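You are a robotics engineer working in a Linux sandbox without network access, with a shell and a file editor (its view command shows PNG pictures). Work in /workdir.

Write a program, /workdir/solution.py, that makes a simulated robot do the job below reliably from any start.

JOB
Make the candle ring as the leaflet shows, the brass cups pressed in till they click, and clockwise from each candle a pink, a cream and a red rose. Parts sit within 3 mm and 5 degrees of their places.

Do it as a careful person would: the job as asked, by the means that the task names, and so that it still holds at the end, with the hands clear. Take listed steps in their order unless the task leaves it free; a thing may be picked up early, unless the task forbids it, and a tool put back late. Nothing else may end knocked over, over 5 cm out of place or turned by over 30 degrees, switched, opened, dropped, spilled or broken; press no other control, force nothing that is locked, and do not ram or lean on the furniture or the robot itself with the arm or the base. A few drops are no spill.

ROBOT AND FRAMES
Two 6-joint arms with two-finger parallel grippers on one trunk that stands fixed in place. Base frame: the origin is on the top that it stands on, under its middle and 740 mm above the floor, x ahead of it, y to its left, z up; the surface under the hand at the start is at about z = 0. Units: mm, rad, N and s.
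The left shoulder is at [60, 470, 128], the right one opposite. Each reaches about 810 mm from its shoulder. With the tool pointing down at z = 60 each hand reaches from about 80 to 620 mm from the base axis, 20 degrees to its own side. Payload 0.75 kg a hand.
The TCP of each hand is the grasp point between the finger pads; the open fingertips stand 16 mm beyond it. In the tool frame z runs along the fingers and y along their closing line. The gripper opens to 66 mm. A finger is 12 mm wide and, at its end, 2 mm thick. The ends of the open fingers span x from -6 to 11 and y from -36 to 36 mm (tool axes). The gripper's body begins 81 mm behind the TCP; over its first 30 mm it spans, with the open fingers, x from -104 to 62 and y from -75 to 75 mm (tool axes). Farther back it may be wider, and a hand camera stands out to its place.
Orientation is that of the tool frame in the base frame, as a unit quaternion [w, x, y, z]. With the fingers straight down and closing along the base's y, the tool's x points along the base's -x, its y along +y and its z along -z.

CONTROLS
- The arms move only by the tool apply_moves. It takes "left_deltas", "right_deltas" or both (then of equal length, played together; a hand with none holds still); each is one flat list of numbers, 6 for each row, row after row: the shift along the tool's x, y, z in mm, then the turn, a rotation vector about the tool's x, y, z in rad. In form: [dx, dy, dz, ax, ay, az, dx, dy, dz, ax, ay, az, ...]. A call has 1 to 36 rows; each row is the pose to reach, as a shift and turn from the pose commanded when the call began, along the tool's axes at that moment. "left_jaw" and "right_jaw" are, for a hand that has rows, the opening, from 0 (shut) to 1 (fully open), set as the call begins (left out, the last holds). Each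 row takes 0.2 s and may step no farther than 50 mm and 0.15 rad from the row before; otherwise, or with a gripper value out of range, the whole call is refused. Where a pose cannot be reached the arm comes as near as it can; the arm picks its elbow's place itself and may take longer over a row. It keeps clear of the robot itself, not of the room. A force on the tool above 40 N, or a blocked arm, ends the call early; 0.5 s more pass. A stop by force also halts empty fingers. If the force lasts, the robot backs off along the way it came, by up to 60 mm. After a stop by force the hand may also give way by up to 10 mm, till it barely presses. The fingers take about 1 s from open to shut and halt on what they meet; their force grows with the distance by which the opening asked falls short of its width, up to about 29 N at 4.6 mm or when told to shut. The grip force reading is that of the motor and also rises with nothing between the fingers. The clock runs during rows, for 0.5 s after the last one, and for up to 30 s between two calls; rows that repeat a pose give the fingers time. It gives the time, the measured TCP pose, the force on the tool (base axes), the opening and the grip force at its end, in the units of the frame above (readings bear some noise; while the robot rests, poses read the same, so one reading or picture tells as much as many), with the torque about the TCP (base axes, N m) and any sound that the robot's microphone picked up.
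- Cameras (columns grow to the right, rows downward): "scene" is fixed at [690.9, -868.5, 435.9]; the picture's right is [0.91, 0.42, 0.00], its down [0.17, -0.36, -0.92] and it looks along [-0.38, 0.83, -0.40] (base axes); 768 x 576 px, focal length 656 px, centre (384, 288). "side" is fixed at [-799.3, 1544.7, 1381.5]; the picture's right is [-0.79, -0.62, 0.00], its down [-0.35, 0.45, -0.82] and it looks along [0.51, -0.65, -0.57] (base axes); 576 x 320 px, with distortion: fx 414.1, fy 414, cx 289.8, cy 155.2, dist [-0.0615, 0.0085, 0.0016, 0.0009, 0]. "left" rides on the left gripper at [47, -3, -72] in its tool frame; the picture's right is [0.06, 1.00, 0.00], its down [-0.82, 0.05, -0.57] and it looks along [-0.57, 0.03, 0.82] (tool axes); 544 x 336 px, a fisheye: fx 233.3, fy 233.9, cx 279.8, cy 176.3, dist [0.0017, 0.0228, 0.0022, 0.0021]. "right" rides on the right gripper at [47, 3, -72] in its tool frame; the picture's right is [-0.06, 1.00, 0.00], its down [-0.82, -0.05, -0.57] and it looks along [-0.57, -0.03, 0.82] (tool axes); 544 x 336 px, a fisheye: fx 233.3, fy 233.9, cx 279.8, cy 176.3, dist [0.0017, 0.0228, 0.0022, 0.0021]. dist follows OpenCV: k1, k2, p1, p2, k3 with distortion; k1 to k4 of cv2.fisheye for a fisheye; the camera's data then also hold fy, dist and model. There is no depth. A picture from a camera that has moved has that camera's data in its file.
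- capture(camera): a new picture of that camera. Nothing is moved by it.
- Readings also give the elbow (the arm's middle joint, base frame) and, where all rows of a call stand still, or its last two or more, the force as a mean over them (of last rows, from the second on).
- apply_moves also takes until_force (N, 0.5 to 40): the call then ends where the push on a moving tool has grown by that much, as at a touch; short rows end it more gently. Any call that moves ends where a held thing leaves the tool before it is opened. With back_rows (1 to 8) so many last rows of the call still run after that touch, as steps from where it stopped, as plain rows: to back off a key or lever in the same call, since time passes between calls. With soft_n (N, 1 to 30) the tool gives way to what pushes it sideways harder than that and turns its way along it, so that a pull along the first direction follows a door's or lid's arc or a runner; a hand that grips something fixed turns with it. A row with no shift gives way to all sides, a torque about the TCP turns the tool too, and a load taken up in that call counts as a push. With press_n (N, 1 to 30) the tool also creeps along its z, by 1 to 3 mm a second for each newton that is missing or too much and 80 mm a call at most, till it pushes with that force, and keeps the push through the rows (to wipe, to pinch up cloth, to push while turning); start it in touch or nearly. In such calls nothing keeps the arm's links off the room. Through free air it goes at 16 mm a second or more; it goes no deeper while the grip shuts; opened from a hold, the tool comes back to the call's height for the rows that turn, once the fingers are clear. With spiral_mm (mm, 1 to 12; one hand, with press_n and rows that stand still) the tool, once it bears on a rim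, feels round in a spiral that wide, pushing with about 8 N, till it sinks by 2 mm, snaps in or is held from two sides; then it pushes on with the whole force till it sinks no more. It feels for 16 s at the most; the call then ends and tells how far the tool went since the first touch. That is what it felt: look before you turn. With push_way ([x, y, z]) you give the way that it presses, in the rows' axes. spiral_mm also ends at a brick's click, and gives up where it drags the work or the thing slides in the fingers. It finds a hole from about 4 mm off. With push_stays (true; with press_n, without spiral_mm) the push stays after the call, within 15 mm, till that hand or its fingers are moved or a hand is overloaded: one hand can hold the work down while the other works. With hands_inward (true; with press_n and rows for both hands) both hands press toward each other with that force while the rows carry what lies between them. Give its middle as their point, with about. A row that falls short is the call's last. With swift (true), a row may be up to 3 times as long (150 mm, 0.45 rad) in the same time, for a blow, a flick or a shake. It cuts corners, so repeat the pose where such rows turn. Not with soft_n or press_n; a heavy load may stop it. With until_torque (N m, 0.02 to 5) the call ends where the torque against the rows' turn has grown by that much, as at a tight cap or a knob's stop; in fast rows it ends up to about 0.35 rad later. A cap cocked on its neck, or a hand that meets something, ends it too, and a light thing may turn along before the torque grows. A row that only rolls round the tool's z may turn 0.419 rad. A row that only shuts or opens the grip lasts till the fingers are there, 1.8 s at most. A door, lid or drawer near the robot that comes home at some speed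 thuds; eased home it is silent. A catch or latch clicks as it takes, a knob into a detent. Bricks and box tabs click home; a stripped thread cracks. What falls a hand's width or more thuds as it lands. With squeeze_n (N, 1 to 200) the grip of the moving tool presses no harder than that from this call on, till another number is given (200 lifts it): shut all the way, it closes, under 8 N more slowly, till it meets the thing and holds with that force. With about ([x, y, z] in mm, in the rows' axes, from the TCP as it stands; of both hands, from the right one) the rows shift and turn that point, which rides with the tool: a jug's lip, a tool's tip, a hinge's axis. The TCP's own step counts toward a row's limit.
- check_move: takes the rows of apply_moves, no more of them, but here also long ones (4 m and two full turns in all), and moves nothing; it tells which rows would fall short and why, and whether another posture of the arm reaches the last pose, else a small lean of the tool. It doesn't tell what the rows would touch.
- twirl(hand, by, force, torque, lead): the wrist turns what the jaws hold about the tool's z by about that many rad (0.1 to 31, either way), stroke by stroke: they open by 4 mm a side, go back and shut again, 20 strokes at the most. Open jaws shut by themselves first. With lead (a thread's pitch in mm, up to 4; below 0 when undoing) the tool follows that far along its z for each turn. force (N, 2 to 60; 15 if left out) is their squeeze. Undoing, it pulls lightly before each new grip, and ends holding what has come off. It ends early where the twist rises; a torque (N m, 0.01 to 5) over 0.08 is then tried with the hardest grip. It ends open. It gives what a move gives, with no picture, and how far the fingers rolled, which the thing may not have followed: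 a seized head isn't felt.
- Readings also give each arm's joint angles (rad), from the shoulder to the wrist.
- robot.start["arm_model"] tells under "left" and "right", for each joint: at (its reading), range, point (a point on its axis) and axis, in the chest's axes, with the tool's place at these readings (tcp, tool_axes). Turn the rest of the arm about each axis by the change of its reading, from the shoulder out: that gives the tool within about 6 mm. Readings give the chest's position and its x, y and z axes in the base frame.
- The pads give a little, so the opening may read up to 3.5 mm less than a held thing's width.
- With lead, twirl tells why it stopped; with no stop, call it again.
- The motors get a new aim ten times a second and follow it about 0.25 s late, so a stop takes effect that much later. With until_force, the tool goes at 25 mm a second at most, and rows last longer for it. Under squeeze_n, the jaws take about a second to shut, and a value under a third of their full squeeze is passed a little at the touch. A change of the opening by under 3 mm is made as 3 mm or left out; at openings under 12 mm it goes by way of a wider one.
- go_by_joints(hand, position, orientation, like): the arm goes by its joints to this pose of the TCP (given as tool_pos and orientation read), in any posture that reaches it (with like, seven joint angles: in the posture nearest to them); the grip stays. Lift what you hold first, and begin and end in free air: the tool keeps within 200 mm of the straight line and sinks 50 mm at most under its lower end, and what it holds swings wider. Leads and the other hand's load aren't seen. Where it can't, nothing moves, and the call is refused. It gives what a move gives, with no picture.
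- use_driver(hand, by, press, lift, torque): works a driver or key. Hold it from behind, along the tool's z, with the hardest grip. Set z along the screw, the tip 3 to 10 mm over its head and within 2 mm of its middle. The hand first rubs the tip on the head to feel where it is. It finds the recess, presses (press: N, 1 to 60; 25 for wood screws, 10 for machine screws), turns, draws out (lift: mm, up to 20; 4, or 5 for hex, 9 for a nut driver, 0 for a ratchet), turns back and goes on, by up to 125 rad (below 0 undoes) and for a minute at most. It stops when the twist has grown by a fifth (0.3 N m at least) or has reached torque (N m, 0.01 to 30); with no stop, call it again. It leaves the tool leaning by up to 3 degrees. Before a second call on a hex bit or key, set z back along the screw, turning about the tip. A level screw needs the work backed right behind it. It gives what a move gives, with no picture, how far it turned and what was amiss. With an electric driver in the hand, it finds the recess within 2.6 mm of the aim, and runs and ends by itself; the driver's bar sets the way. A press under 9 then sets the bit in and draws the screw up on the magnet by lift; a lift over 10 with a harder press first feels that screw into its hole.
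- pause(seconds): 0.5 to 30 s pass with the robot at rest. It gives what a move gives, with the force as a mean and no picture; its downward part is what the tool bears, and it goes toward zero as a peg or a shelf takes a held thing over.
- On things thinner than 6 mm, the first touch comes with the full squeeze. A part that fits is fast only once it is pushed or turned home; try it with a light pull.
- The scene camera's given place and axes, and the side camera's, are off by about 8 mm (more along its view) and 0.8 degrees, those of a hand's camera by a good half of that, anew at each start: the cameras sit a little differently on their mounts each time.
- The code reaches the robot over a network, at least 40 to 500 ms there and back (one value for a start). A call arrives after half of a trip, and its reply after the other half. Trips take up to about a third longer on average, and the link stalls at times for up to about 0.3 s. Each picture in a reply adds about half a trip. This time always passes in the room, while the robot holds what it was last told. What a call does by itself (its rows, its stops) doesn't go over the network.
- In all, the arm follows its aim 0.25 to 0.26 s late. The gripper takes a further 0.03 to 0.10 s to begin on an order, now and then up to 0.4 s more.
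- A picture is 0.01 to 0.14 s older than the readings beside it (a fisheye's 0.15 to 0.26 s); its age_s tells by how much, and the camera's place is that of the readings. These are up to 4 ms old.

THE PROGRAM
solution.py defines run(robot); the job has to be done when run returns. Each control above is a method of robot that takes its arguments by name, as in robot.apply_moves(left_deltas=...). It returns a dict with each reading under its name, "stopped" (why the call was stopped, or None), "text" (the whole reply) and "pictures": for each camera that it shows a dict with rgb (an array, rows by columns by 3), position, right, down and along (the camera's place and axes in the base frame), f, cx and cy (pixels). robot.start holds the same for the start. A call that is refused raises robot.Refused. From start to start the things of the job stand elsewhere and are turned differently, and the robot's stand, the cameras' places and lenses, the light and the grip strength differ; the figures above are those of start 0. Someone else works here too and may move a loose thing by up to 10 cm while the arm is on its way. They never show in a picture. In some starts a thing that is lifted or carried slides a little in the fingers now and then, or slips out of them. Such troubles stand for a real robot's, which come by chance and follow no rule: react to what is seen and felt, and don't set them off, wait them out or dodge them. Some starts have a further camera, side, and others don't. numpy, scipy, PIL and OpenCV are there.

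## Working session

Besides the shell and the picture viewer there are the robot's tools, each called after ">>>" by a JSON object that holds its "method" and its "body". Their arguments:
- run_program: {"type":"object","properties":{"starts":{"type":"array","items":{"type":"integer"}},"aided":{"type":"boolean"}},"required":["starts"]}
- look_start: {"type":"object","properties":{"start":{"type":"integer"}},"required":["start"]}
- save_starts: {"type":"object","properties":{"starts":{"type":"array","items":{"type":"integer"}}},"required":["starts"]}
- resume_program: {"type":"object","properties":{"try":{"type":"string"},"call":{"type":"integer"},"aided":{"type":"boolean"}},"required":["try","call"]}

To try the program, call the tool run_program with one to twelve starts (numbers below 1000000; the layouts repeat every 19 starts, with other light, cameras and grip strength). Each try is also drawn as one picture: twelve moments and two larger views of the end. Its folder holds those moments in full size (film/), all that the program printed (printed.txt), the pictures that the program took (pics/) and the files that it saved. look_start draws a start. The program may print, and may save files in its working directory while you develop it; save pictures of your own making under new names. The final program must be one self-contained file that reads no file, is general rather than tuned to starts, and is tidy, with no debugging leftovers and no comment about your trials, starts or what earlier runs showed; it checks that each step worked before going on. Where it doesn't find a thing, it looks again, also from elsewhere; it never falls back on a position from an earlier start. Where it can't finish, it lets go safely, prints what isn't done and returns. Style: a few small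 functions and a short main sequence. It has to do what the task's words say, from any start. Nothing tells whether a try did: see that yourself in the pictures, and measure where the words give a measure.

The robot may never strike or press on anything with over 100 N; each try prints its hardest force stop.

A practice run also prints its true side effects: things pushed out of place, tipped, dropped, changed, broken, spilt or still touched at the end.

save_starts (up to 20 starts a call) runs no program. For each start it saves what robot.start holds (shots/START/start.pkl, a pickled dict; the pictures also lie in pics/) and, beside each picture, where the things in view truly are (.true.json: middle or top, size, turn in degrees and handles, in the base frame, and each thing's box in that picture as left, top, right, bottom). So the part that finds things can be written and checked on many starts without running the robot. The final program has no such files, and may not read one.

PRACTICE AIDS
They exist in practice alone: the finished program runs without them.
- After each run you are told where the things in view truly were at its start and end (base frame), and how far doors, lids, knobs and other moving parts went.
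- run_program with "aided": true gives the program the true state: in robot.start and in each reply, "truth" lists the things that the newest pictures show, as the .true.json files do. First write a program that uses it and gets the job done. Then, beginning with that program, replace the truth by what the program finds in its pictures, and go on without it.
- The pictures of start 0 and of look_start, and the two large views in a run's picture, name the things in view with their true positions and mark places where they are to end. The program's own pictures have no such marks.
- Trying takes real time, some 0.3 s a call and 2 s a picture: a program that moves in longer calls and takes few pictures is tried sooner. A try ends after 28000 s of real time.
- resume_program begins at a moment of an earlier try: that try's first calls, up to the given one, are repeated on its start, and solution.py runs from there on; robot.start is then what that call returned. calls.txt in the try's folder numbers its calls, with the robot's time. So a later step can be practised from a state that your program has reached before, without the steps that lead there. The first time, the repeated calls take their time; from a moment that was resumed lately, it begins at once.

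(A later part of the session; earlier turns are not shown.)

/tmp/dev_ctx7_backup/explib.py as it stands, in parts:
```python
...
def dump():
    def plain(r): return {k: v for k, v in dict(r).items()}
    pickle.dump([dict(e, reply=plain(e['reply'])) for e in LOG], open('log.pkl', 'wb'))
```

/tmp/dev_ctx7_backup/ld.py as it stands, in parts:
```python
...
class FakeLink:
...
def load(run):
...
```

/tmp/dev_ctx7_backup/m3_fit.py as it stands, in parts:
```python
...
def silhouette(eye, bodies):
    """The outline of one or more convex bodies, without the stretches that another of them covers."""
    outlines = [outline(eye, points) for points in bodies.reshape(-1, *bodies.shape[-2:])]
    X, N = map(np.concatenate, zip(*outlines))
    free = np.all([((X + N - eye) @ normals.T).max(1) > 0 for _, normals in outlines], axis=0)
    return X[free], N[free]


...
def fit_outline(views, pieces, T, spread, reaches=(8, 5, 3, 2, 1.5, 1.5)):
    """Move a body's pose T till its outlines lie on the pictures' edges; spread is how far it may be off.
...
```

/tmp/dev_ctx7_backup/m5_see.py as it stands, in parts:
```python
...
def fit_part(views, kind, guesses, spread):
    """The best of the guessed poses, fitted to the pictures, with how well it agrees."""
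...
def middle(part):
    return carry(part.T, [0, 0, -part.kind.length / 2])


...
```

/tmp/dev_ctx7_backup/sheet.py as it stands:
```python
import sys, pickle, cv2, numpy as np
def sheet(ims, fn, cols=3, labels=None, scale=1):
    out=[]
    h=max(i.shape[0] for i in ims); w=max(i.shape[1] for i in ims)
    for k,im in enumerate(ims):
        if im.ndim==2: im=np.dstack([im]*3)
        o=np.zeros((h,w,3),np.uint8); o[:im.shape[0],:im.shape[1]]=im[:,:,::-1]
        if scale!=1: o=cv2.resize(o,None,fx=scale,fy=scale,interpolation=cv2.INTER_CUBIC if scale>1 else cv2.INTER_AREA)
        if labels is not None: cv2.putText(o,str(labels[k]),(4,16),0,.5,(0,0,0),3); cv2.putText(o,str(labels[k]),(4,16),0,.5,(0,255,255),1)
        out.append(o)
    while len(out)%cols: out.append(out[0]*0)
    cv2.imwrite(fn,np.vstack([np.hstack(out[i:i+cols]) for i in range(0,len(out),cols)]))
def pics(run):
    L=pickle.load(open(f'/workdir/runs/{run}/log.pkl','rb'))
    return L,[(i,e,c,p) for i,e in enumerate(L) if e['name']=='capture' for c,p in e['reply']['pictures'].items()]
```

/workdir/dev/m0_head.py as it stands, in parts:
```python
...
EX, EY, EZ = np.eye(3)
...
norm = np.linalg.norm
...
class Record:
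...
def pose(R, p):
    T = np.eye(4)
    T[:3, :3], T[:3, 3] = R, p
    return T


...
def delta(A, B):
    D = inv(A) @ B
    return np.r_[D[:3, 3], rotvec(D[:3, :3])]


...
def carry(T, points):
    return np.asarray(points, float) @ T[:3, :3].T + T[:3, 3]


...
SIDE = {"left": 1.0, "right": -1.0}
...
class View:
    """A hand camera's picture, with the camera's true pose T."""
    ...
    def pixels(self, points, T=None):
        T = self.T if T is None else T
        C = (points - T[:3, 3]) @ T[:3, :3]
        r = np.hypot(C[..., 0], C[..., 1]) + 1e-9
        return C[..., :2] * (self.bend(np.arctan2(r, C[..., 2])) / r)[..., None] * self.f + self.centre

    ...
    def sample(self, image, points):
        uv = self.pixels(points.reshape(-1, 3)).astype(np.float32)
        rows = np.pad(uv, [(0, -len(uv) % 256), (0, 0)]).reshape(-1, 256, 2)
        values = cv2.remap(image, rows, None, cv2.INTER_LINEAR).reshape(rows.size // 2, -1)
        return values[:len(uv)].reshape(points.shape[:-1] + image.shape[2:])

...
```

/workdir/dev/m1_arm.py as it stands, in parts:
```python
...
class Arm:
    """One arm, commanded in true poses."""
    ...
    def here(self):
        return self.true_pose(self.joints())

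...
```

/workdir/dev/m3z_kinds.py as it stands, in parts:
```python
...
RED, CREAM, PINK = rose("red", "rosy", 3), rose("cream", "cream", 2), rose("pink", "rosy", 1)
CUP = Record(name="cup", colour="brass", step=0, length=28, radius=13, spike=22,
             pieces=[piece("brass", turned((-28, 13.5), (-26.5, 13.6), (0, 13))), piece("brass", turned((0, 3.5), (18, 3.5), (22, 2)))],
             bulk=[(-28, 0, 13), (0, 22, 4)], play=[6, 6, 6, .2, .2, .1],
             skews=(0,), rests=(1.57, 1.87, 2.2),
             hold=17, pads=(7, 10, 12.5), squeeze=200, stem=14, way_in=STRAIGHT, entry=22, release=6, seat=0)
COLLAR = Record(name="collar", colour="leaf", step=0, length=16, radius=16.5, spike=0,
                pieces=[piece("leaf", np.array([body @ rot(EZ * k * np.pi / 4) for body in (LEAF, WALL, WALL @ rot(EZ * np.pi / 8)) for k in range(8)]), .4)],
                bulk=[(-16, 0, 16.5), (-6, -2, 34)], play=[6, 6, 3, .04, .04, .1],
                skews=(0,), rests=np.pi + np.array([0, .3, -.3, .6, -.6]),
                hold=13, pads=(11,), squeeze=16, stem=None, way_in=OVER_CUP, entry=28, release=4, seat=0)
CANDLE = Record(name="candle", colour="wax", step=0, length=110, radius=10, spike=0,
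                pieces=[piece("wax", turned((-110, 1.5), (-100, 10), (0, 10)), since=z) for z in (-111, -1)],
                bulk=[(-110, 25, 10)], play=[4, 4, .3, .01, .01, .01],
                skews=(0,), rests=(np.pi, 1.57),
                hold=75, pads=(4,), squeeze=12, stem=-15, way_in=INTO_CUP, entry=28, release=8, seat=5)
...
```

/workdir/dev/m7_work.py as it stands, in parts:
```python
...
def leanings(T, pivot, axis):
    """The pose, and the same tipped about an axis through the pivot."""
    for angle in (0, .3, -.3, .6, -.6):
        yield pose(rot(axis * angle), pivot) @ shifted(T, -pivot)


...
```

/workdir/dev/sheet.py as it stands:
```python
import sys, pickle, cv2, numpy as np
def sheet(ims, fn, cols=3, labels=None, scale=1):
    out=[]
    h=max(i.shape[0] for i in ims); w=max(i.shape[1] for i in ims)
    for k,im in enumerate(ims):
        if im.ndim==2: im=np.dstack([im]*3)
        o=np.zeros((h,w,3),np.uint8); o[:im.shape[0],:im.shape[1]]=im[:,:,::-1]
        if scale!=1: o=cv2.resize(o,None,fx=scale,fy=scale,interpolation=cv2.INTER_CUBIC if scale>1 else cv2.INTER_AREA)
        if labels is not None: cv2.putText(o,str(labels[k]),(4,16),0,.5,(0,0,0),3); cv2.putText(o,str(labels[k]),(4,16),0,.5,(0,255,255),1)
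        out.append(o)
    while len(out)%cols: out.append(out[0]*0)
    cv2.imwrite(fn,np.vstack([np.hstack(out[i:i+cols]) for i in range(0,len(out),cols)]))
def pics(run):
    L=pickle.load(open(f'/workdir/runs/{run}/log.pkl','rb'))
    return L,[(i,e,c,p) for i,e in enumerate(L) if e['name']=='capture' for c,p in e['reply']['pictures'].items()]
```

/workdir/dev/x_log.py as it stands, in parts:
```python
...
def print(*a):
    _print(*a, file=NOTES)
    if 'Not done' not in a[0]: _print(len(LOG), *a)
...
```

View /tmp/fin.png

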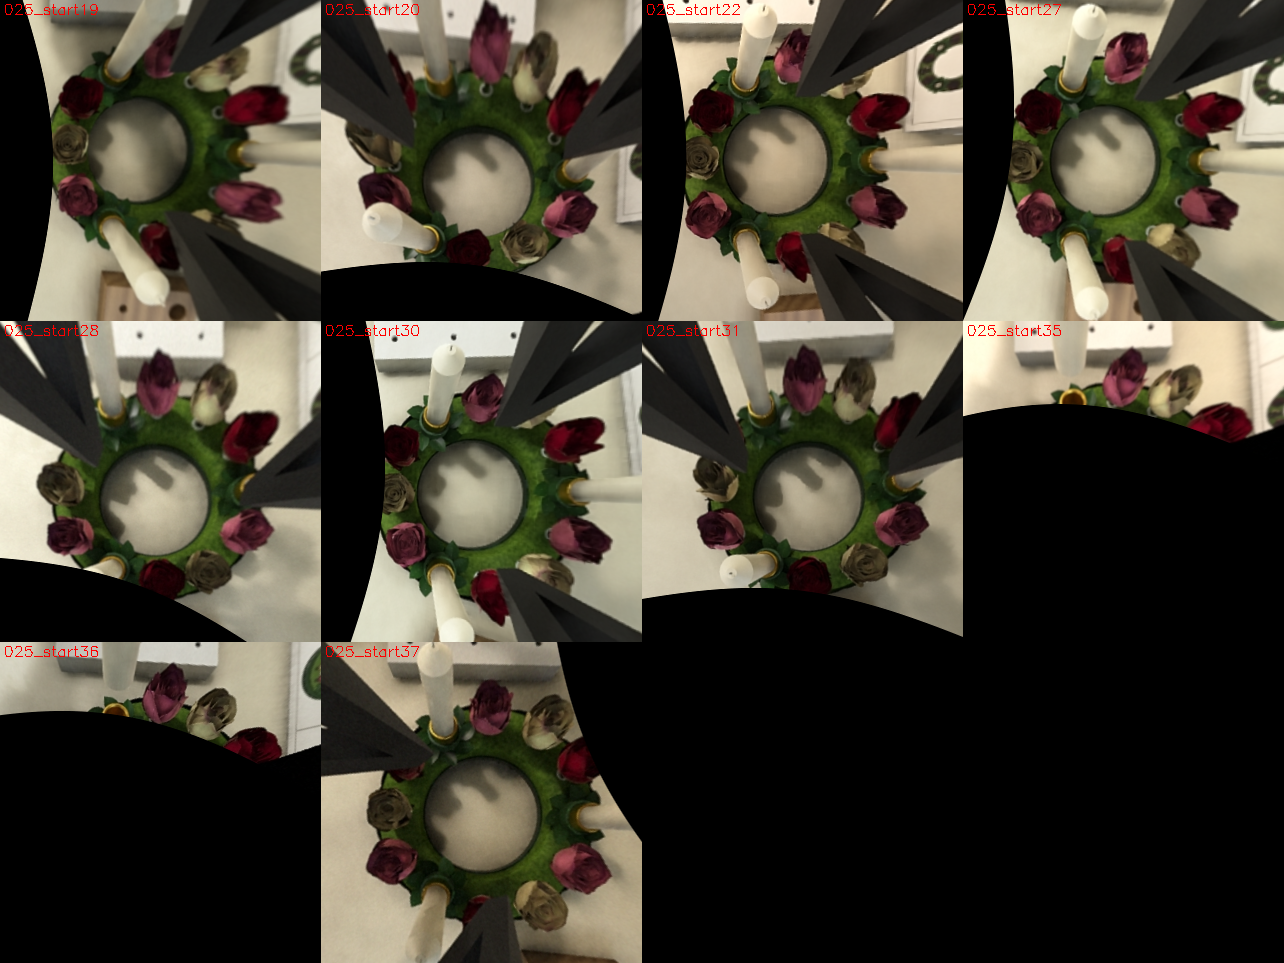

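```bash
cd /workdir/runs && grep -A22 "== candle 4" 025_start22/notes.txt | cut -c1-220; grep -A10 "== candle 8" 025_start22/notes.txt | cut -c1-220; grep -A10 "== candle 8" 025_start35/notes.txt | cut -c1-220; cat ../dev/hv.py
```

```text
1087 == candle 4 t=2344 cpu=94 wall=2031 [315.6  -47.25  -0.03]
1087   ease [ -inf -5.65  0.   -2.  ] [-3.  -1.5  0.  -2. ]
1094   pick right [ 378.81 -392.58   61.14] room 9.0 gap 38 shown [0.75 0.61] change [-0.88  0.51  0.05  0.   -0.    0.  ] needed 0.37 aside 0
1098     at [-0.3   0.11 -1.28  0.    0.   -0.  ] room 9.0 gap 38
1100     gap 19.2
1105    ring 1 48 [ 0.34 -1.34  0.21] miss [1.1 2.5]
1111    ring 2 048048 [ 0.06  0.14 -0.27] miss [1.8 0.8 1.2 0.5 0.9 0.7]
1119    ring 1 0848 [ 0.68 -0.47  0.48] miss [0.5 0.4 2.1 1.3]
1119     measure [0.57 0.63] change [-12.1   46.7  -12.43  -0.59  -0.14   0.01] held [77.95 -2.7  29.98] 0.60
1125     hand_over left 0.8
1133     measure [0.88 0.78] change [ 10.6  -43.87 -17.66   0.58   0.13   0.04] held [45.39  0.57 65.73] 1.20
1136    ring 1 48 [0.52 1.44 0.23] miss [0.1 0.1]
1141    ring 1 0848 [-0.41 -0.58 -0.25] miss [0.9 0.5 0.4 0.4]
1141     measure [1.01 0.94] change [ 0.21 -0.66  0.1   0.02  0.01  0.02] held [44.88  0.54 66.2 ] 0.61
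1141     joint [1.02 0.94 0.9  0.81] change [ 0.13 -0.38 -0.02  0.02  0.01  0.05]
1147    settle [ 0.42 -0.57 -0.48 -0.27  0.14 -0.13]
1149     lag [-1.59 -1.2  -0.15]
1150     lag [-0.36  0.35  0.31]
1154     offset [0.82 0.8 ] [-0.28  0.44 -0.35] [-0.01 -0.01]
1160    ring 1 488 [-0.33 -0.37 -1.09] miss [0.6 1.  0.2]
1160     offset [0.84 0.85] [-0.16 -0.98  1.35] [0.   0.01]
1160 == candle 8 t=2502 cpu=99 wall=2199 [316.11 -47.09  -0.04]
1160   ease [-3.  -1.5  0.  -2. ] [-3.  -1.5  0.  -2. ]
1160 == candle 8 t=2502 cpu=99 wall=2199 [316.11 -47.09  -0.04]
1160   ease [-3.  -1.5  0.  -2. ] [-3.  -1.5  0.  -2. ]
1167   pick right [ 378.54 -324.49   61.11] room 9.0 gap 38 shown [0.54 0.64] change [-0.32  0.78  0.09 -0.   -0.    0.  ] needed 0.34 aside 0
1170     at [ 0.42  0.6  -0.65 -0.    0.   -0.  ] room 9.0 gap 38
1172     gap 19.2
1177    ring 1 8 [-0.68  0.68  0.27] miss [0.]
1183    ring 1 8 [-0.07 -0.31  0.2 ] miss [0.]
1183     measure [0.81 0.89] change [ 2.75 -4.85 34.63  0.08  0.05  0.03] held [68.94 -0.37 91.88] 0.60
1187     lag [-0.71  0.81 -2.34]
1188     lag [ 0.72 -0.42  0.24]
1192     offset [0.7  0.83] [-0.35 -1.18  2.21] [0.   0.02]
1160 == candle 8 t=2437 cpu=84 wall=2131 [310.31 -53.97   0.  ]
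1160   ease [-3.  -1.5  0.  -2. ] [-3.  -1.5  0.  -2. ]
1167   pick right [ 382.47 -392.97   61.15] room 9.0 gap 38 shown [0.57 0.78] change [-0.7   0.54  0.01  0.   -0.   -0.  ] needed 0.36 aside 0
1171     at [ 1.35 -0.38  0.28 -0.    0.   -0.01] room 9.0 gap 38
1173     gap 19.5
1178    ring 1 8 [-0.96  0.52  0.54] miss [0.]
1183    ring 1 88 [ 0.74 -0.08 -0.57] miss [0.4 0.7]
1183     measure [0.63 0.98] change [-0.71  1.28 34.8  -0.02 -0.    0.01] held [63.68  0.99 94.11] 0.60
1185     lag [ 1.61 -0.13 -0.79]
1186     lag [ 0.14 -0.85 -0.02]
1190     offset [0.68 0.86] [ 0.31 -1.15  2.24] [-0.01  0.01]
# hv.py RUN n ... : for the two captures before call n draw the held part: prior (left) and fit (right)
from ld import *
KINDS={k.name:k for k in (CUP,COLLAR,CANDLE,RED,CREAM,PINK)}
run=sys.argv[1]; D=load(run); V=D['V']; ims=[];lab=[]
for n in map(int,sys.argv[2:]):
    idx=[i for i in sorted(V) if i<n][-2:]
    own=[i for i in idx if D['log'][i]['held']][0]; name,H=D['log'][own]['held']; kind=KINDS[name]; hand=V[own].tool
    views=[V[own]]+[V[i] for i in idx if i!=own]
    f=fit_part(views,kind,[hand@H],[6,6,6,.2,.2,.1])
    print(n,f.agree,delta(hand@H,f.T))
    for v in views:
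        mid=(kind.spike-kind.length)/2; h=int((kind.length+kind.spike+30)*.55*233/norm(v.T[:3,3]-f.T[:3,3]-f.T[:3,2]*mid)); h=min(h,120)
        ims+= [cv2.resize(draw(v,T,kind.pieces,h,360/(2*h+1),mid),(360,360)) for T in (hand@H,f.T)]; lab+=[f'{v.i} {v.arm.side} prior','fit']
sheet(ims,'/workdir/v/a.png',4,lab)
```

```bash
cd /workdir/dev && python - <<'EOF'
from ld import *
ims=[];lab=[]
for run,ns in (('025_start22',(1119,1183)),('025_start35',(1183,))):
    D=load(run); V=D['V']
    for n in ns:
        idx=[i for i in sorted(V) if i<n][-2:]
        own=[i for i in idx if D['log'][i]['held']][0]; name,H=D['log'][own]['held']; hand=V[own].tool
        T=hand@H; f=fit_part([V[i] for i in idx],CANDLE,[*leanings(T, hand[:3, 3], hand[:3, 1]),*[T @ pose(np.eye(3), EZ * far) for far in np.arange(9, .36 * 110, 9)]],[6,6,6,.2,.2,.1])
        print(run,n,'prior middle',carry(T,[0,0,-55]),'fit middle',middle(f),[ (t['centre'],t['tilt']) for i in idx[:1] for t in D['log'][i]['reply']['truth'] if t['name']=='candle'])
        for i in idx:
            v=V[i]; im=v.rgb.copy()
            for TT,c in ((T,(255,0,0)),(f.T,(0,0,255))):
                X,_=silhouette(v.T[:3,3],carry(TT,CANDLE.pieces[0].points))
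                for u in v.pixels(X)[::3]: cv2.circle(im,(int(u[0]),int(u[1])),1,c,-1)
            ims.append(im); lab.append(f'{run} {i}')
sheet(ims,'/tmp/a.png',2,lab)
EOF
```

```text
025_start22 1119 prior middle [ 264.28 -128.59  175.8 ] fit middle [ 256.52 -143.5   178.53] [([411.0, -51.0, 96.0], 0), ([379.0, -325.0, 61.0], 0), ([264.0, -129.0, 175.0], 0)]
025_start22 1183 prior middle [270.94  36.4  174.2 ] fit middle [270.95  36.02 139.08] [([411.0, -51.0, 96.0], 0), ([271.0, 36.0, 174.0], 1), ([267.0, -128.0, 96.0], 0)]
025_start35 1183 prior middle [261.68  27.27 172.77] fit middle [260.99  27.41 137.59] [([401.0, -53.0, 96.0], 0), ([260.0, -137.0, 96.0], 1), ([258.0, 27.0, 173.0], 1)]
```

View /tmp/a.png

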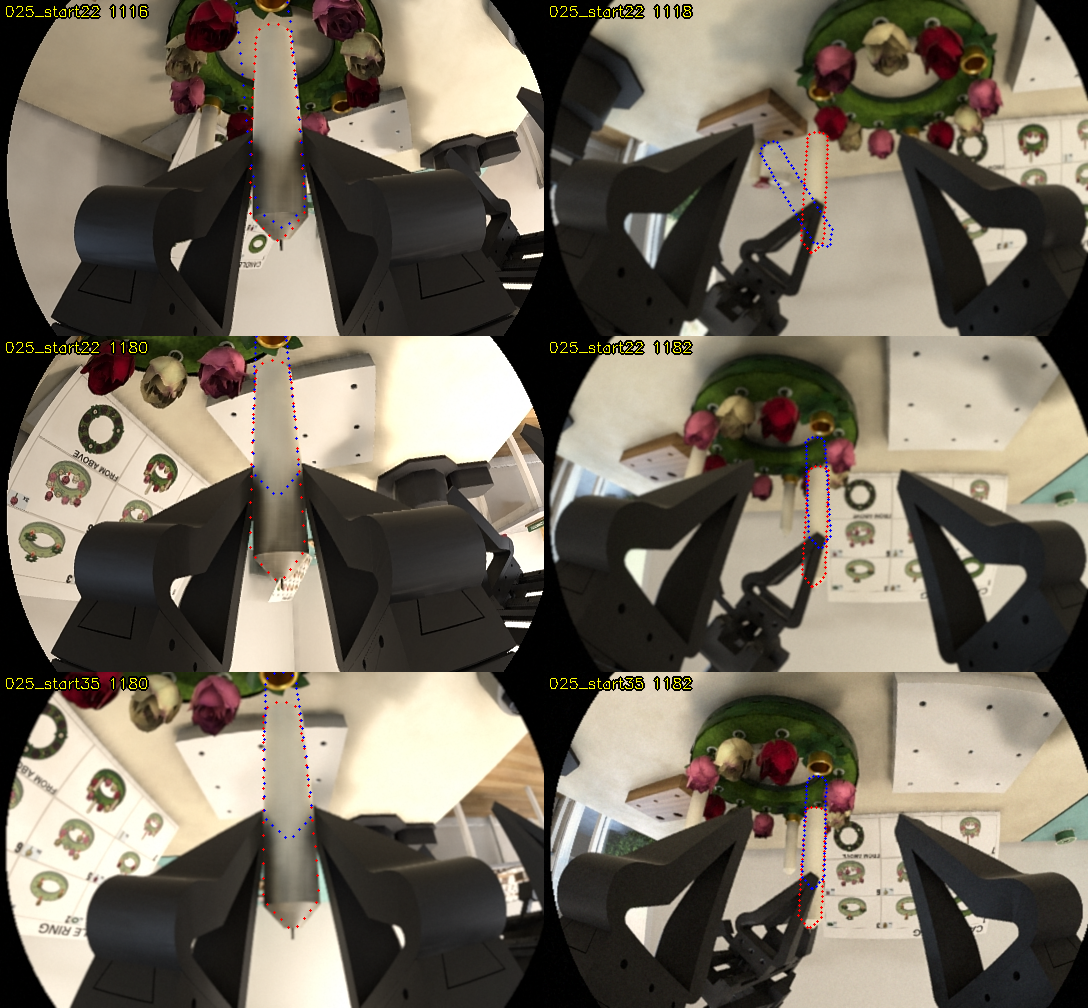

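```bash
cd /workdir/dev && cat > c8.py <<'EOF'
# collect all candle measurements of aided runs: views, prior, truth
from ld import *
import re
cases=[]
for run in sorted(os.listdir('../runs')):
    if not re.match('02[15]',run): continue
    f=f'../runs/{run}/notes.txt'; f=f if os.path.exists(f) else f.replace('notes','printed')
    ns=[];kind=None
    for l in open(f):
        w=l.split()
        if len(w)>2 and w[1]=='==': kind=w[2]
        if len(w)>2 and w[1]=='measure' and kind=='candle': ns.append(int(w[0]))
    if not ns: continue
    D=load(run); V=D['V']
    for n in ns:
        idx=[i for i in sorted(V) if i<n][-2:]
        own=[i for i in idx if D['log'][i]['held']][0]; name,H=D['log'][own]['held']; idx=[own]+[i for i in idx if i!=own]
        cases.append((run,n,[V[i] for i in idx],H))
for c in cases:
    for v in c[2]: v.arm=Record(tint=v.arm.tint,level=v.arm.level,fingers=v.arm.fingers,trust=v.arm.trust,side=v.arm.side) if not isinstance(v.arm,Record) else v.arm
pickle.dump([(r,n,[{**vars(v),'arm':vars(v.arm)} for v in vs],H) for r,n,vs,H in cases],open('/tmp/cand.pkl','wb')); print(len(cases))
EOF
python c8.py; cat > c9.py <<'EOF'
from ld import *
def cases():
    for r,n,vs,H in pickle.load(open('/tmp/cand.pkl','rb')):
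        views=[]
        for d in vs: v=View.__new__(View); vars(v).update(d); v.arm=Record(**d['arm']); views.append(v)
        yield r,n,views,H
if __name__=='__main__':
  for r,n,views,H in cases():
    hand=views[0].tool; T=hand@H; out=[]
    for k,g in enumerate([*leanings(T, hand[:3, 3], hand[:3, 1]),*[T @ pose(np.eye(3), EZ * far) for far in np.arange(9, .36 * 110, 9)]]):
        F,agree,seen=fit_outline(views,CANDLE.pieces,g,[6,6,6,.2,.2,.1])
        out.append(((agree.sum(0)/(seen.sum(0)+.3)).mean(),norm(delta(T,F)[:3]),(agree/(seen+.1)).ravel()))
    wrong=max([o for o in out if o[1]>6] or [(0,0,0)],key=lambda o:o[0])
    print(r,n,'prior %.2f %.0f'%out[0][:2],out[0][2],'| wrong %.2f %.0f'%wrong[:2],wrong[2])
EOF
python c9.py
```

```text
44
021_start10 1841 prior 0.77 2 [0.74 1.06 0.74 0.74] | wrong 0.45 10 [0.62 0.92 0.54 0.  ]
021_start10 1877 prior 0.88 1 [0.91 1.1  0.91 0.81] | wrong 0.67 9 [0.7  0.77 0.79 0.58]
021_start10 1918 prior 0.84 2 [0.86 1.01 0.74 0.95] | wrong 0.68 18 [0.68 0.53 0.77 0.8 ]
021_start2 1369 prior 0.67 11 [0.77 1.02 0.63 0.43] | wrong 0.67 11 [0.77 1.02 0.63 0.43]
021_start2 1410 prior 0.54 2 [0.7  0.6  0.48 0.5 ] | wrong 0.55 12 [0.61 0.69 0.42 0.6 ]
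021_start2 1445 prior 0.82 1 [0.81 0.93 0.79 0.91] | wrong 0.61 16 [0.65 0.67 0.73 0.49]
021_start4 1324 prior 0.55 1 [0.55 0.68 0.57 0.54] | wrong 0.50 31 [0.51 0.86 0.54 0.2 ]
021_start4 1365 prior 0.83 1 [0.81 0.91 0.79 0.99] | wrong 0.67 35 [0.59 0.71 0.64 0.99]
021_start4 1400 prior 0.68 1 [0.77 0.37 0.72 1.03] | wrong 0.72 35 [0.7  0.63 0.68 1.13]
021_start5 1420 prior 0.73 2 [0.77 0.96 0.73 0.6 ] | wrong 0.54 38 [0.64 0.66 0.42 0.53]
021_start5 1459 prior 0.65 2 [0.86 0.81 0.51 0.57] | wrong 0.60 11 [0.76 0.68 0.44 0.67]
021_start5 1495 prior 0.84 2 [0.81 0.95 0.83 0.95] | wrong 0.55 36 [0.65 0.56 0.62 0.46]
025_start19 1109 prior 0.52 1 [0.63 0.71 0.52 0.35] | wrong 0.42 24 [0.57 0.88 0.43 0.  ]
025_start19 1147 prior 0.51 1 [0.79 0.43 0.38 0.58] | wrong 0.56 36 [0.72 0.   0.3  0.76]
025_start19 1184 prior 0.83 1 [0.89 0.97 0.69 0.97] | wrong 0.61 11 [0.71 0.73 0.61 0.53]
025_start20 1078 prior 0.67 2 [0.64 1.01 0.66 0.58] | wrong 0.29 14 [0.41 0.34 0.49 0.  ]
025_start20 1116 prior 0.57 3 [0.73 0.49 0.51 0.7 ] | wrong 0.59 37 [0.7  0.   0.36 0.81]
025_start20 1158 prior 0.86 1 [0.8  1.03 0.71 1.08] | wrong 0.66 26 [0.72 1.   0.59 0.56]
025_start22 1069 prior 0.43 1 [0.6  0.73 0.41 0.1 ] | wrong 0.48 37 [0.56 0.71 0.29 0.52]
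025_start22 1119 prior 0.51 1 [0.71 0.42 0.38 0.65] | wrong 0.55 50 [0.54 0.   0.25 0.91]
025_start22 1133 prior 0.67 9 [0.46 0.   0.5  1.1 ] | wrong 0.75 48 [0.79 0.87 0.88 0.64]
025_start22 1141 prior 0.87 1 [0.94 0.97 0.83 0.95] | wrong 0.70 37 [0.71 0.49 0.71 0.9 ]
025_start22 1183 prior 0.61 2 [0.77 0.44 0.59 0.78] | wrong 0.82 35 [0.71 0.88 0.53 1.32]
025_start27 1141 prior 0.65 1 [0.73 0.81 0.7  0.51] | wrong 0.42 10 [0.65 0.55 0.6  0.  ]
025_start27 1191 prior 0.87 1 [0.86 1.04 0.89 0.87] | wrong 0.65 39 [0.72 0.7  0.61 0.71]
025_start27 1232 prior 0.83 1 [0.78 0.92 0.82 0.95] | wrong 0.65 15 [0.62 0.79 0.79 0.42]
025_start28 1307 prior 0.44 1 [0.59 0.72 0.55 0.1 ] | wrong 0.32 9 [0.47 0.46 0.43 0.  ]
025_start28 1357 prior 0.74 2 [0.84 0.91 0.42 0.93] | wrong 0.68 38 [0.76 0.93 0.42 0.77]
025_start28 1397 prior 0.82 2 [0.81 0.95 0.71 0.97] | wrong 0.65 9 [0.64 0.6  0.71 0.78]
025_start30 1134 prior 0.42 2 [0.66 0.39 0.58 0.13] | wrong 0.44 36 [0.58 0.71 0.34 0.36]
025_start30 1172 prior 0.59 1 [0.81 0.51 0.48 0.7 ] | wrong 0.62 38 [0.7  0.57 0.39 0.83]
025_start30 1213 prior 0.68 1 [0.72 0.42 0.72 1.04] | wrong 0.61 19 [0.65 0.65 0.68 0.57]
025_start31 1217 prior 0.53 3 [0.72 0.91 0.57 0.06] | wrong 0.59 37 [0.59 0.78 0.51 0.65]
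025_start31 1252 prior 0.82 1 [0.9  0.91 0.79 0.85] | wrong 0.69 36 [0.7  0.65 0.73 0.8 ]
025_start31 1294 prior 0.72 2 [0.71 0.61 0.8  0.9 ] | wrong 0.65 21 [0.56 0.83 0.78 0.58]
025_start35 1099 prior 0.60 2 [0.79 0.91 0.58 0.28] | wrong 0.47 35 [0.67 0.73 0.41 0.31]
025_start35 1141 prior 0.62 1 [0.59 0.66 0.46 0.88] | wrong 0.65 36 [0.67 0.69 0.4  0.96]
025_start35 1183 prior 0.60 1 [0.72 0.2  0.65 1.02] | wrong 0.73 35 [0.63 0.59 0.7  1.22]
025_start36 1226 prior 0.70 1 [0.8  0.91 0.62 0.62] | wrong 0.54 39 [0.68 0.61 0.43 0.59]
025_start36 1272 prior 0.82 1 [0.83 0.91 0.75 0.96] | wrong 0.78 38 [0.65 0.78 0.68 1.19]
025_start36 1308 prior 0.74 1 [0.74 0.59 0.84 0.95] | wrong 0.84 35 [0.66 0.93 0.79 1.19]
025_start37 1134 prior 0.57 2 [0.46 0.74 0.67 0.6 ] | wrong 0.45 38 [0.47 0.   0.41 0.57]
025_start37 1171 prior 0.72 0 [0.7  0.74 0.64 0.95] | wrong 0.58 9 [0.66 0.43 0.62 0.74]
025_start37 1213 prior 0.80 1 [0.86 0.41 0.8  0.95] | wrong 0.70 31 [0.78 0.   0.75 0.87]
```

```bash
cd /workdir/dev && cat > q20.py <<'EOF'
# true slides: the held part's true middle in the tool frame against what the program believed
from ld import *
import re
KINDS={k.name:k for k in (CUP,COLLAR,CANDLE,RED,CREAM,PINK)}
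for run in sorted(os.listdir('../runs')):
    if not re.match(sys.argv[1],run): continue
    D=pickle.load(open(f'/workdir/runs/{run}/log.pkl','rb')); link=FakeLink(D['start']); arms={}
    for s in SIDE: arms[s]=a=Arm.__new__(Arm); a.link=link; a.side=s; a.__dict__.update(D['arms'][s])
    rows=[]
    for i,e in enumerate(D['log']):
        if 'time' in e['reply']: link.last=e['reply']
        if e['name']=='capture' and e.get('held') and e['reply'].get('truth'):
            a=arms[e['args']['camera']]; a.error=e['error']; name,H=e['held']; kind=KINDS[name]
            if kind is CUP: continue
            T=a.here()@H; mid=carry(T,[0,0,{'candle':-55,'collar':-8}.get(name,0)])
            ring=[t for t in e['reply']['truth'] if 'ring' in t['name']]
            c=[t for t in e['reply']['truth'] if name.split()[-1] in t['name']]
            if not c: continue
            t=min(c,key=lambda t:norm(t['centre']-mid)); rows.append((i,name,t['centre']-mid,T,t['tilt']))
    off=np.median([r[2] for r in rows],axis=0)
    print(run,off.round(),*['\n     %d %s %s tilt %d/%d'%(i,n,((d-off)@T[:3,:3]).round(),tilt,np.degrees(np.arccos(abs(T[2,2])))) for i,n,d,T,tilt in rows if norm(d-off)>7.5])
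EOF
python q20.py '02[15]'
```

```text
021_start10 [ 1. -2.  1.]
021_start11 [ 1. -6.  1.]
021_start16 [-4. -1. -3.]
021_start17 [5. 2. 1.]
021_start18 [-2. -1.  1.]
021_start2 [-1.  1.  1.] 
     751 cream rose [-6.  5. -6.] tilt 117/89 
     1366 candle [-3.  0. 12.] tilt 2/0
021_start3 [-0. -1.  1.]
021_start4 [ 2. -1.  0.]
021_start5 [-3. -2.  1.]
021_start9 [-2. -1.  0.]
025_start19 [-1.  1.  1.]
025_start20 [-2.  3.  0.] 
     868 pink rose [-1.  8. -5.] tilt 116/89
025_start22 [ 1. -0.  1.] 
     1132 candle [  4. -16.  -7.] tilt 55/89 
     1189 candle [  1.  -2. -34.] tilt 5/0
025_start27 [3. 4. 0.]
025_start28 [-3. -0.  0.]
025_start30 [ 0. -7.  1.]
025_start31 [-3. -3.  0.]
025_start35 [-2.  0.  1.] 
     871 pink rose [ 8.  7. -5.] tilt 123/89 
     1187 candle [  0.   1. -34.] tilt 1/0
025_start36 [4. 2. 0.]
025_start37 [-2. -1.  0.]
```

```bash
cd /workdir/dev && cat > c10.py <<'EOF'
from c9 import *
def planes(v):
    tint, level = v.arm.tint, float(v.arm.level)
    r, g, b = cv2.split(np.minimum(v.rgb / tint, 255 / tint.max()).astype(np.float32) / level)
    s,h=cv2.cartToPolar((r - g) / (r + g + 1 / 16), (g - b) / (g + b + 1 / 16), angleInDegrees=True)
    return np.dstack([s,np.maximum(r,g)])
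ims=[];lab=[]
for r,n,views,H in cases():
    hand=views[0].tool; F,_,_=fit_outline(views,CANDLE.pieces,hand@H,[6,6,6,.2,.2,.1])
    pts=carry(F,EZ*np.array([-45,-30,-20,-10,-3,8,16,24])[:,None])
    print(r[-7:],n,*['s'+' '.join('%2d'%(100*x) for x in v.sample(planes(v),pts)[:,0])+' l'+' '.join('%2d'%min(99,100*x) for x in v.sample(planes(v),pts)[:5,1])+' |' for v in views])
    v=views[1]; u=v.pixels(F[:3,3]).astype(int); im=np.pad(v.rgb,((60,60),(60,60),(0,0)))[u[1]+20:u[1]+100,u[0]+20:u[0]+100].copy(); im=cv2.resize(im,None,fx=2,fy=2,interpolation=cv2.INTER_CUBIC)
    X,_=silhouette(v.T[:3,3],carry(F,CANDLE.pieces[0].points))
    for q in ((v.pixels(X)[::4]-u+40+.5)*2-.5): cv2.circle(im,(int(round(q[0])),int(round(q[1]))),0,(255,0,0),-1)
    ims.append(im); lab.append(f'{r[-2:]} {n}')
sheet(ims,'/tmp/a.png',8,lab)
EOF
python c10.py
```

```text
start10 1841 s 2  2  2  2  2  2  2 25 l84 84 83 83 81 | s 3  3  3  3  3  3  2  1 l81 81 83 83 85 |
start10 1877 s 1  1  1  2  1  2  2 47 l93 97 97 97 96 | s 2  2  3  3  3  3 21 19 l99 99 98 96 94 |
start10 1918 s 1  1  2  2  2  2  3 34 l84 85 85 82 81 | s 3  3  3  3  3 36 43 44 l79 81 86 84 83 |
_start2 1369 s 1  1  1  2  2  2 16 73 l79 79 79 78 78 | s 2  2  2  3  3  2  2  2 l88 90 85 81 78 |
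_start2 1410 s 0  0  0  0  1  0  2  3 l88 86 88 86 89 | s 2  1  2  2  2 10 64 81 l92 92 92 89 90 |
_start2 1445 s 2  3  3  3  3  3 17 44 l98 99 99 96 95 | s 2  3  3  3  3 50 19  6 l99 99 99 99 99 |
_start4 1324 s 1  1  1  1  1  1 31 43 l78 79 79 79 76 | s 1  1  1  1  1  2  1  1 l99 99 97 95 95 |
_start4 1365 s 1  1  1  1  1  2  6  7 l90 90 90 88 88 | s 3  3  3  3  3  5 16 18 l80 81 79 76 77 |
_start4 1400 s 1  1  1  0  0  1  1  2 l82 81 78 76 73 | s 1  2  1  1  1  7 33 15 l96 93 92 88 87 |
_start5 1420 s 2  2  2  2  2  2  3  3 l85 85 84 75 78 | s 3  3  3  2  3  1  0  0 l82 81 83 84 84 |
_start5 1459 s 2  1  1  1  1  1  3  4 l89 89 92 89 87 | s 1  1  1  1  1 48 90 97 l99 99 99 99 99 |
_start5 1495 s 1  1  2  2  1  2 33 37 l90 90 89 88 88 | s 3  3  4  4  4 53 20  3 l80 80 78 76 78 |
start19 1109 s 2  1  2  1  2  2  5 43 l78 80 80 78 78 | s 1  1  1  1  2  2  2  1 l88 87 85 83 81 |
start19 1147 s 0  0  1  1  1  1  3 29 l86 85 84 83 83 | s 1  1  1  1  1 48 79 72 l89 87 86 85 83 |
start19 1184 s 2  3  3  3  2  4  5 37 l76 77 74 72 71 | s 3  3  3  3  3 23 42  7 l76 77 77 77 75 |
start20 1078 s 2  2  2  2  2  2  3 29 l77 79 77 75 74 | s 2  2  3  2  2  1  1  0 l78 77 76 79 82 |
start20 1116 s 0  1  1  0  0  1  3 33 l93 95 93 90 90 | s 1  1  1  1  1 68 85 68 l99 96 93 93 90 |
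start20 1158 s 1  1  1  1  1  1  1 42 l81 82 82 77 76 | s 2  2  2  2  2 46 48 26 l80 85 87 83 83 |
start22 1069 s 0  0  1  0  0  0  9 35 l80 80 80 79 77 | s 1  1  1  1  1  2  2  2 l90 88 86 85 82 |
start22 1119 s 0  0  0  0  0  0  3  4 l77 79 79 78 76 | s 1  1  1  1  1 20 76 81 l96 93 91 88 87 |
start22 1133 s 0  0  0  0  0  0  0  0 l99 99 99 31  0 | s 1  3  2  3  2 10 10  9 l15 30 46 56 61 |
start22 1141 s 1  0  1  0  0  0  4  7 l90 90 91 91 90 | s 2  2  2  2  3  3  6  2 l83 81 78 76 76 |
start22 1183 s 0  0  0  0  0  0  1 23 l84 82 83 80 77 | s 1  1  1  2  2  2 49 43 l98 94 92 89 89 |
start27 1141 s 0  1  1  1  2  1 11 42 l72 71 71 69 68 | s 1  1  1  1  2  1  1  1 l96 94 94 91 88 |
start27 1191 s 1  1  2  2  2  2  8  9 l99 99 99 99 99 | s 1  1  2  2  2  4  3  3 l90 89 88 87 87 |
start27 1232 s 2  1  2  3  2  2 28 41 l88 91 90 84 83 | s 3  3  3  3  4 28 13  3 l86 85 82 82 83 |
start28 1307 s 1  1  1  1  1  2  1 40 l71 72 71 69 70 | s 2  2  2  2  2  1  2  1 l91 88 86 88 89 |
start28 1357 s 0  1  1  1  1  1  1  3 l85 86 85 83 81 | s 1  1  2  2  2  8 45 76 l94 92 89 85 84 |
start28 1397 s 1  1  1  2  2  2  3 30 l91 93 92 89 86 | s 2  3  3  3  3 35 32  3 l86 84 82 82 83 |
start30 1134 s 2  2  2  2  2  2  2  2 l71 73 72 72 72 | s 3  3  3  3  2  2  3  3 l88 87 84 82 86 |
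start30 1172 s 1  1  1  1  2  1  3 32 l85 87 86 83 83 | s 2  2  2  2  3 52 87 85 l98 93 92 89 90 |
start30 1213 s 1  1  1  1  1  1  1  2 l76 75 74 71 71 | s 2  2  2  3  4 33 37 31 l92 89 87 83 83 |
start31 1217 s 2  3  2  2  3  3  4 13 l79 79 79 78 77 | s 2  2  2  2  2  1  2  2 l97 95 93 92 89 |
start31 1252 s 0  0  0  0  0  0  4  7 l83 83 85 84 82 | s 3  3  3  3  3  7  7  6 l82 81 78 73 75 |
start31 1294 s 0  0  0  0  0  0  2  2 l79 80 80 78 75 | s 1  1  1  2  2  9 25 37 l86 83 81 75 74 |
start35 1099 s 1  1  1  1  1  2  3 38 l86 89 88 85 81 | s 2  2  2  2  2  1  2  1 l99 97 98 96 95 |
start35 1141 s 1  0  0  0  0  0  2  3 l89 89 87 85 88 | s 1  1  1  1  1 69 86 91 l93 92 88 85 82 |
start35 1183 s 1  0  1  0  0  0  2 11 l80 80 81 78 76 | s 1  0  1  2  2 18 47 43 l97 95 93 88 87 |
start36 1226 s 2  2  2  2  2  2  3  5 l81 80 77 75 75 | s 1  2  2  2  2  0  0  0 l99 99 96 94 92 |
start36 1272 s 1  1  1  1  1  1  3 28 l93 90 91 91 91 | s 3  3  3  3  3 10  9 16 l83 82 80 78 77 |
start36 1308 s 1  1  0  1  1  1  1  2 l75 72 71 68 67 | s 1  1  2  2  2 23 42 46 l99 98 97 95 94 |
start37 1134 s 2  1  1  1  1  0  0  0 l73 75 74 69 69 | s 3  3  3  3  3  0  1  1 l71 76 75 75 75 |
start37 1171 s 1  1  1  0  0  1  1 32 l83 84 82 85 85 | s 2  2  2  2  2 52 51 86 l85 84 85 86 86 |
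start37 1213 s 0  0  1  1  1  0  0  0 l76 74 72 69 71 | s 3  3  3  3  3 40 48 52 l79 77 79 82 81 |
```

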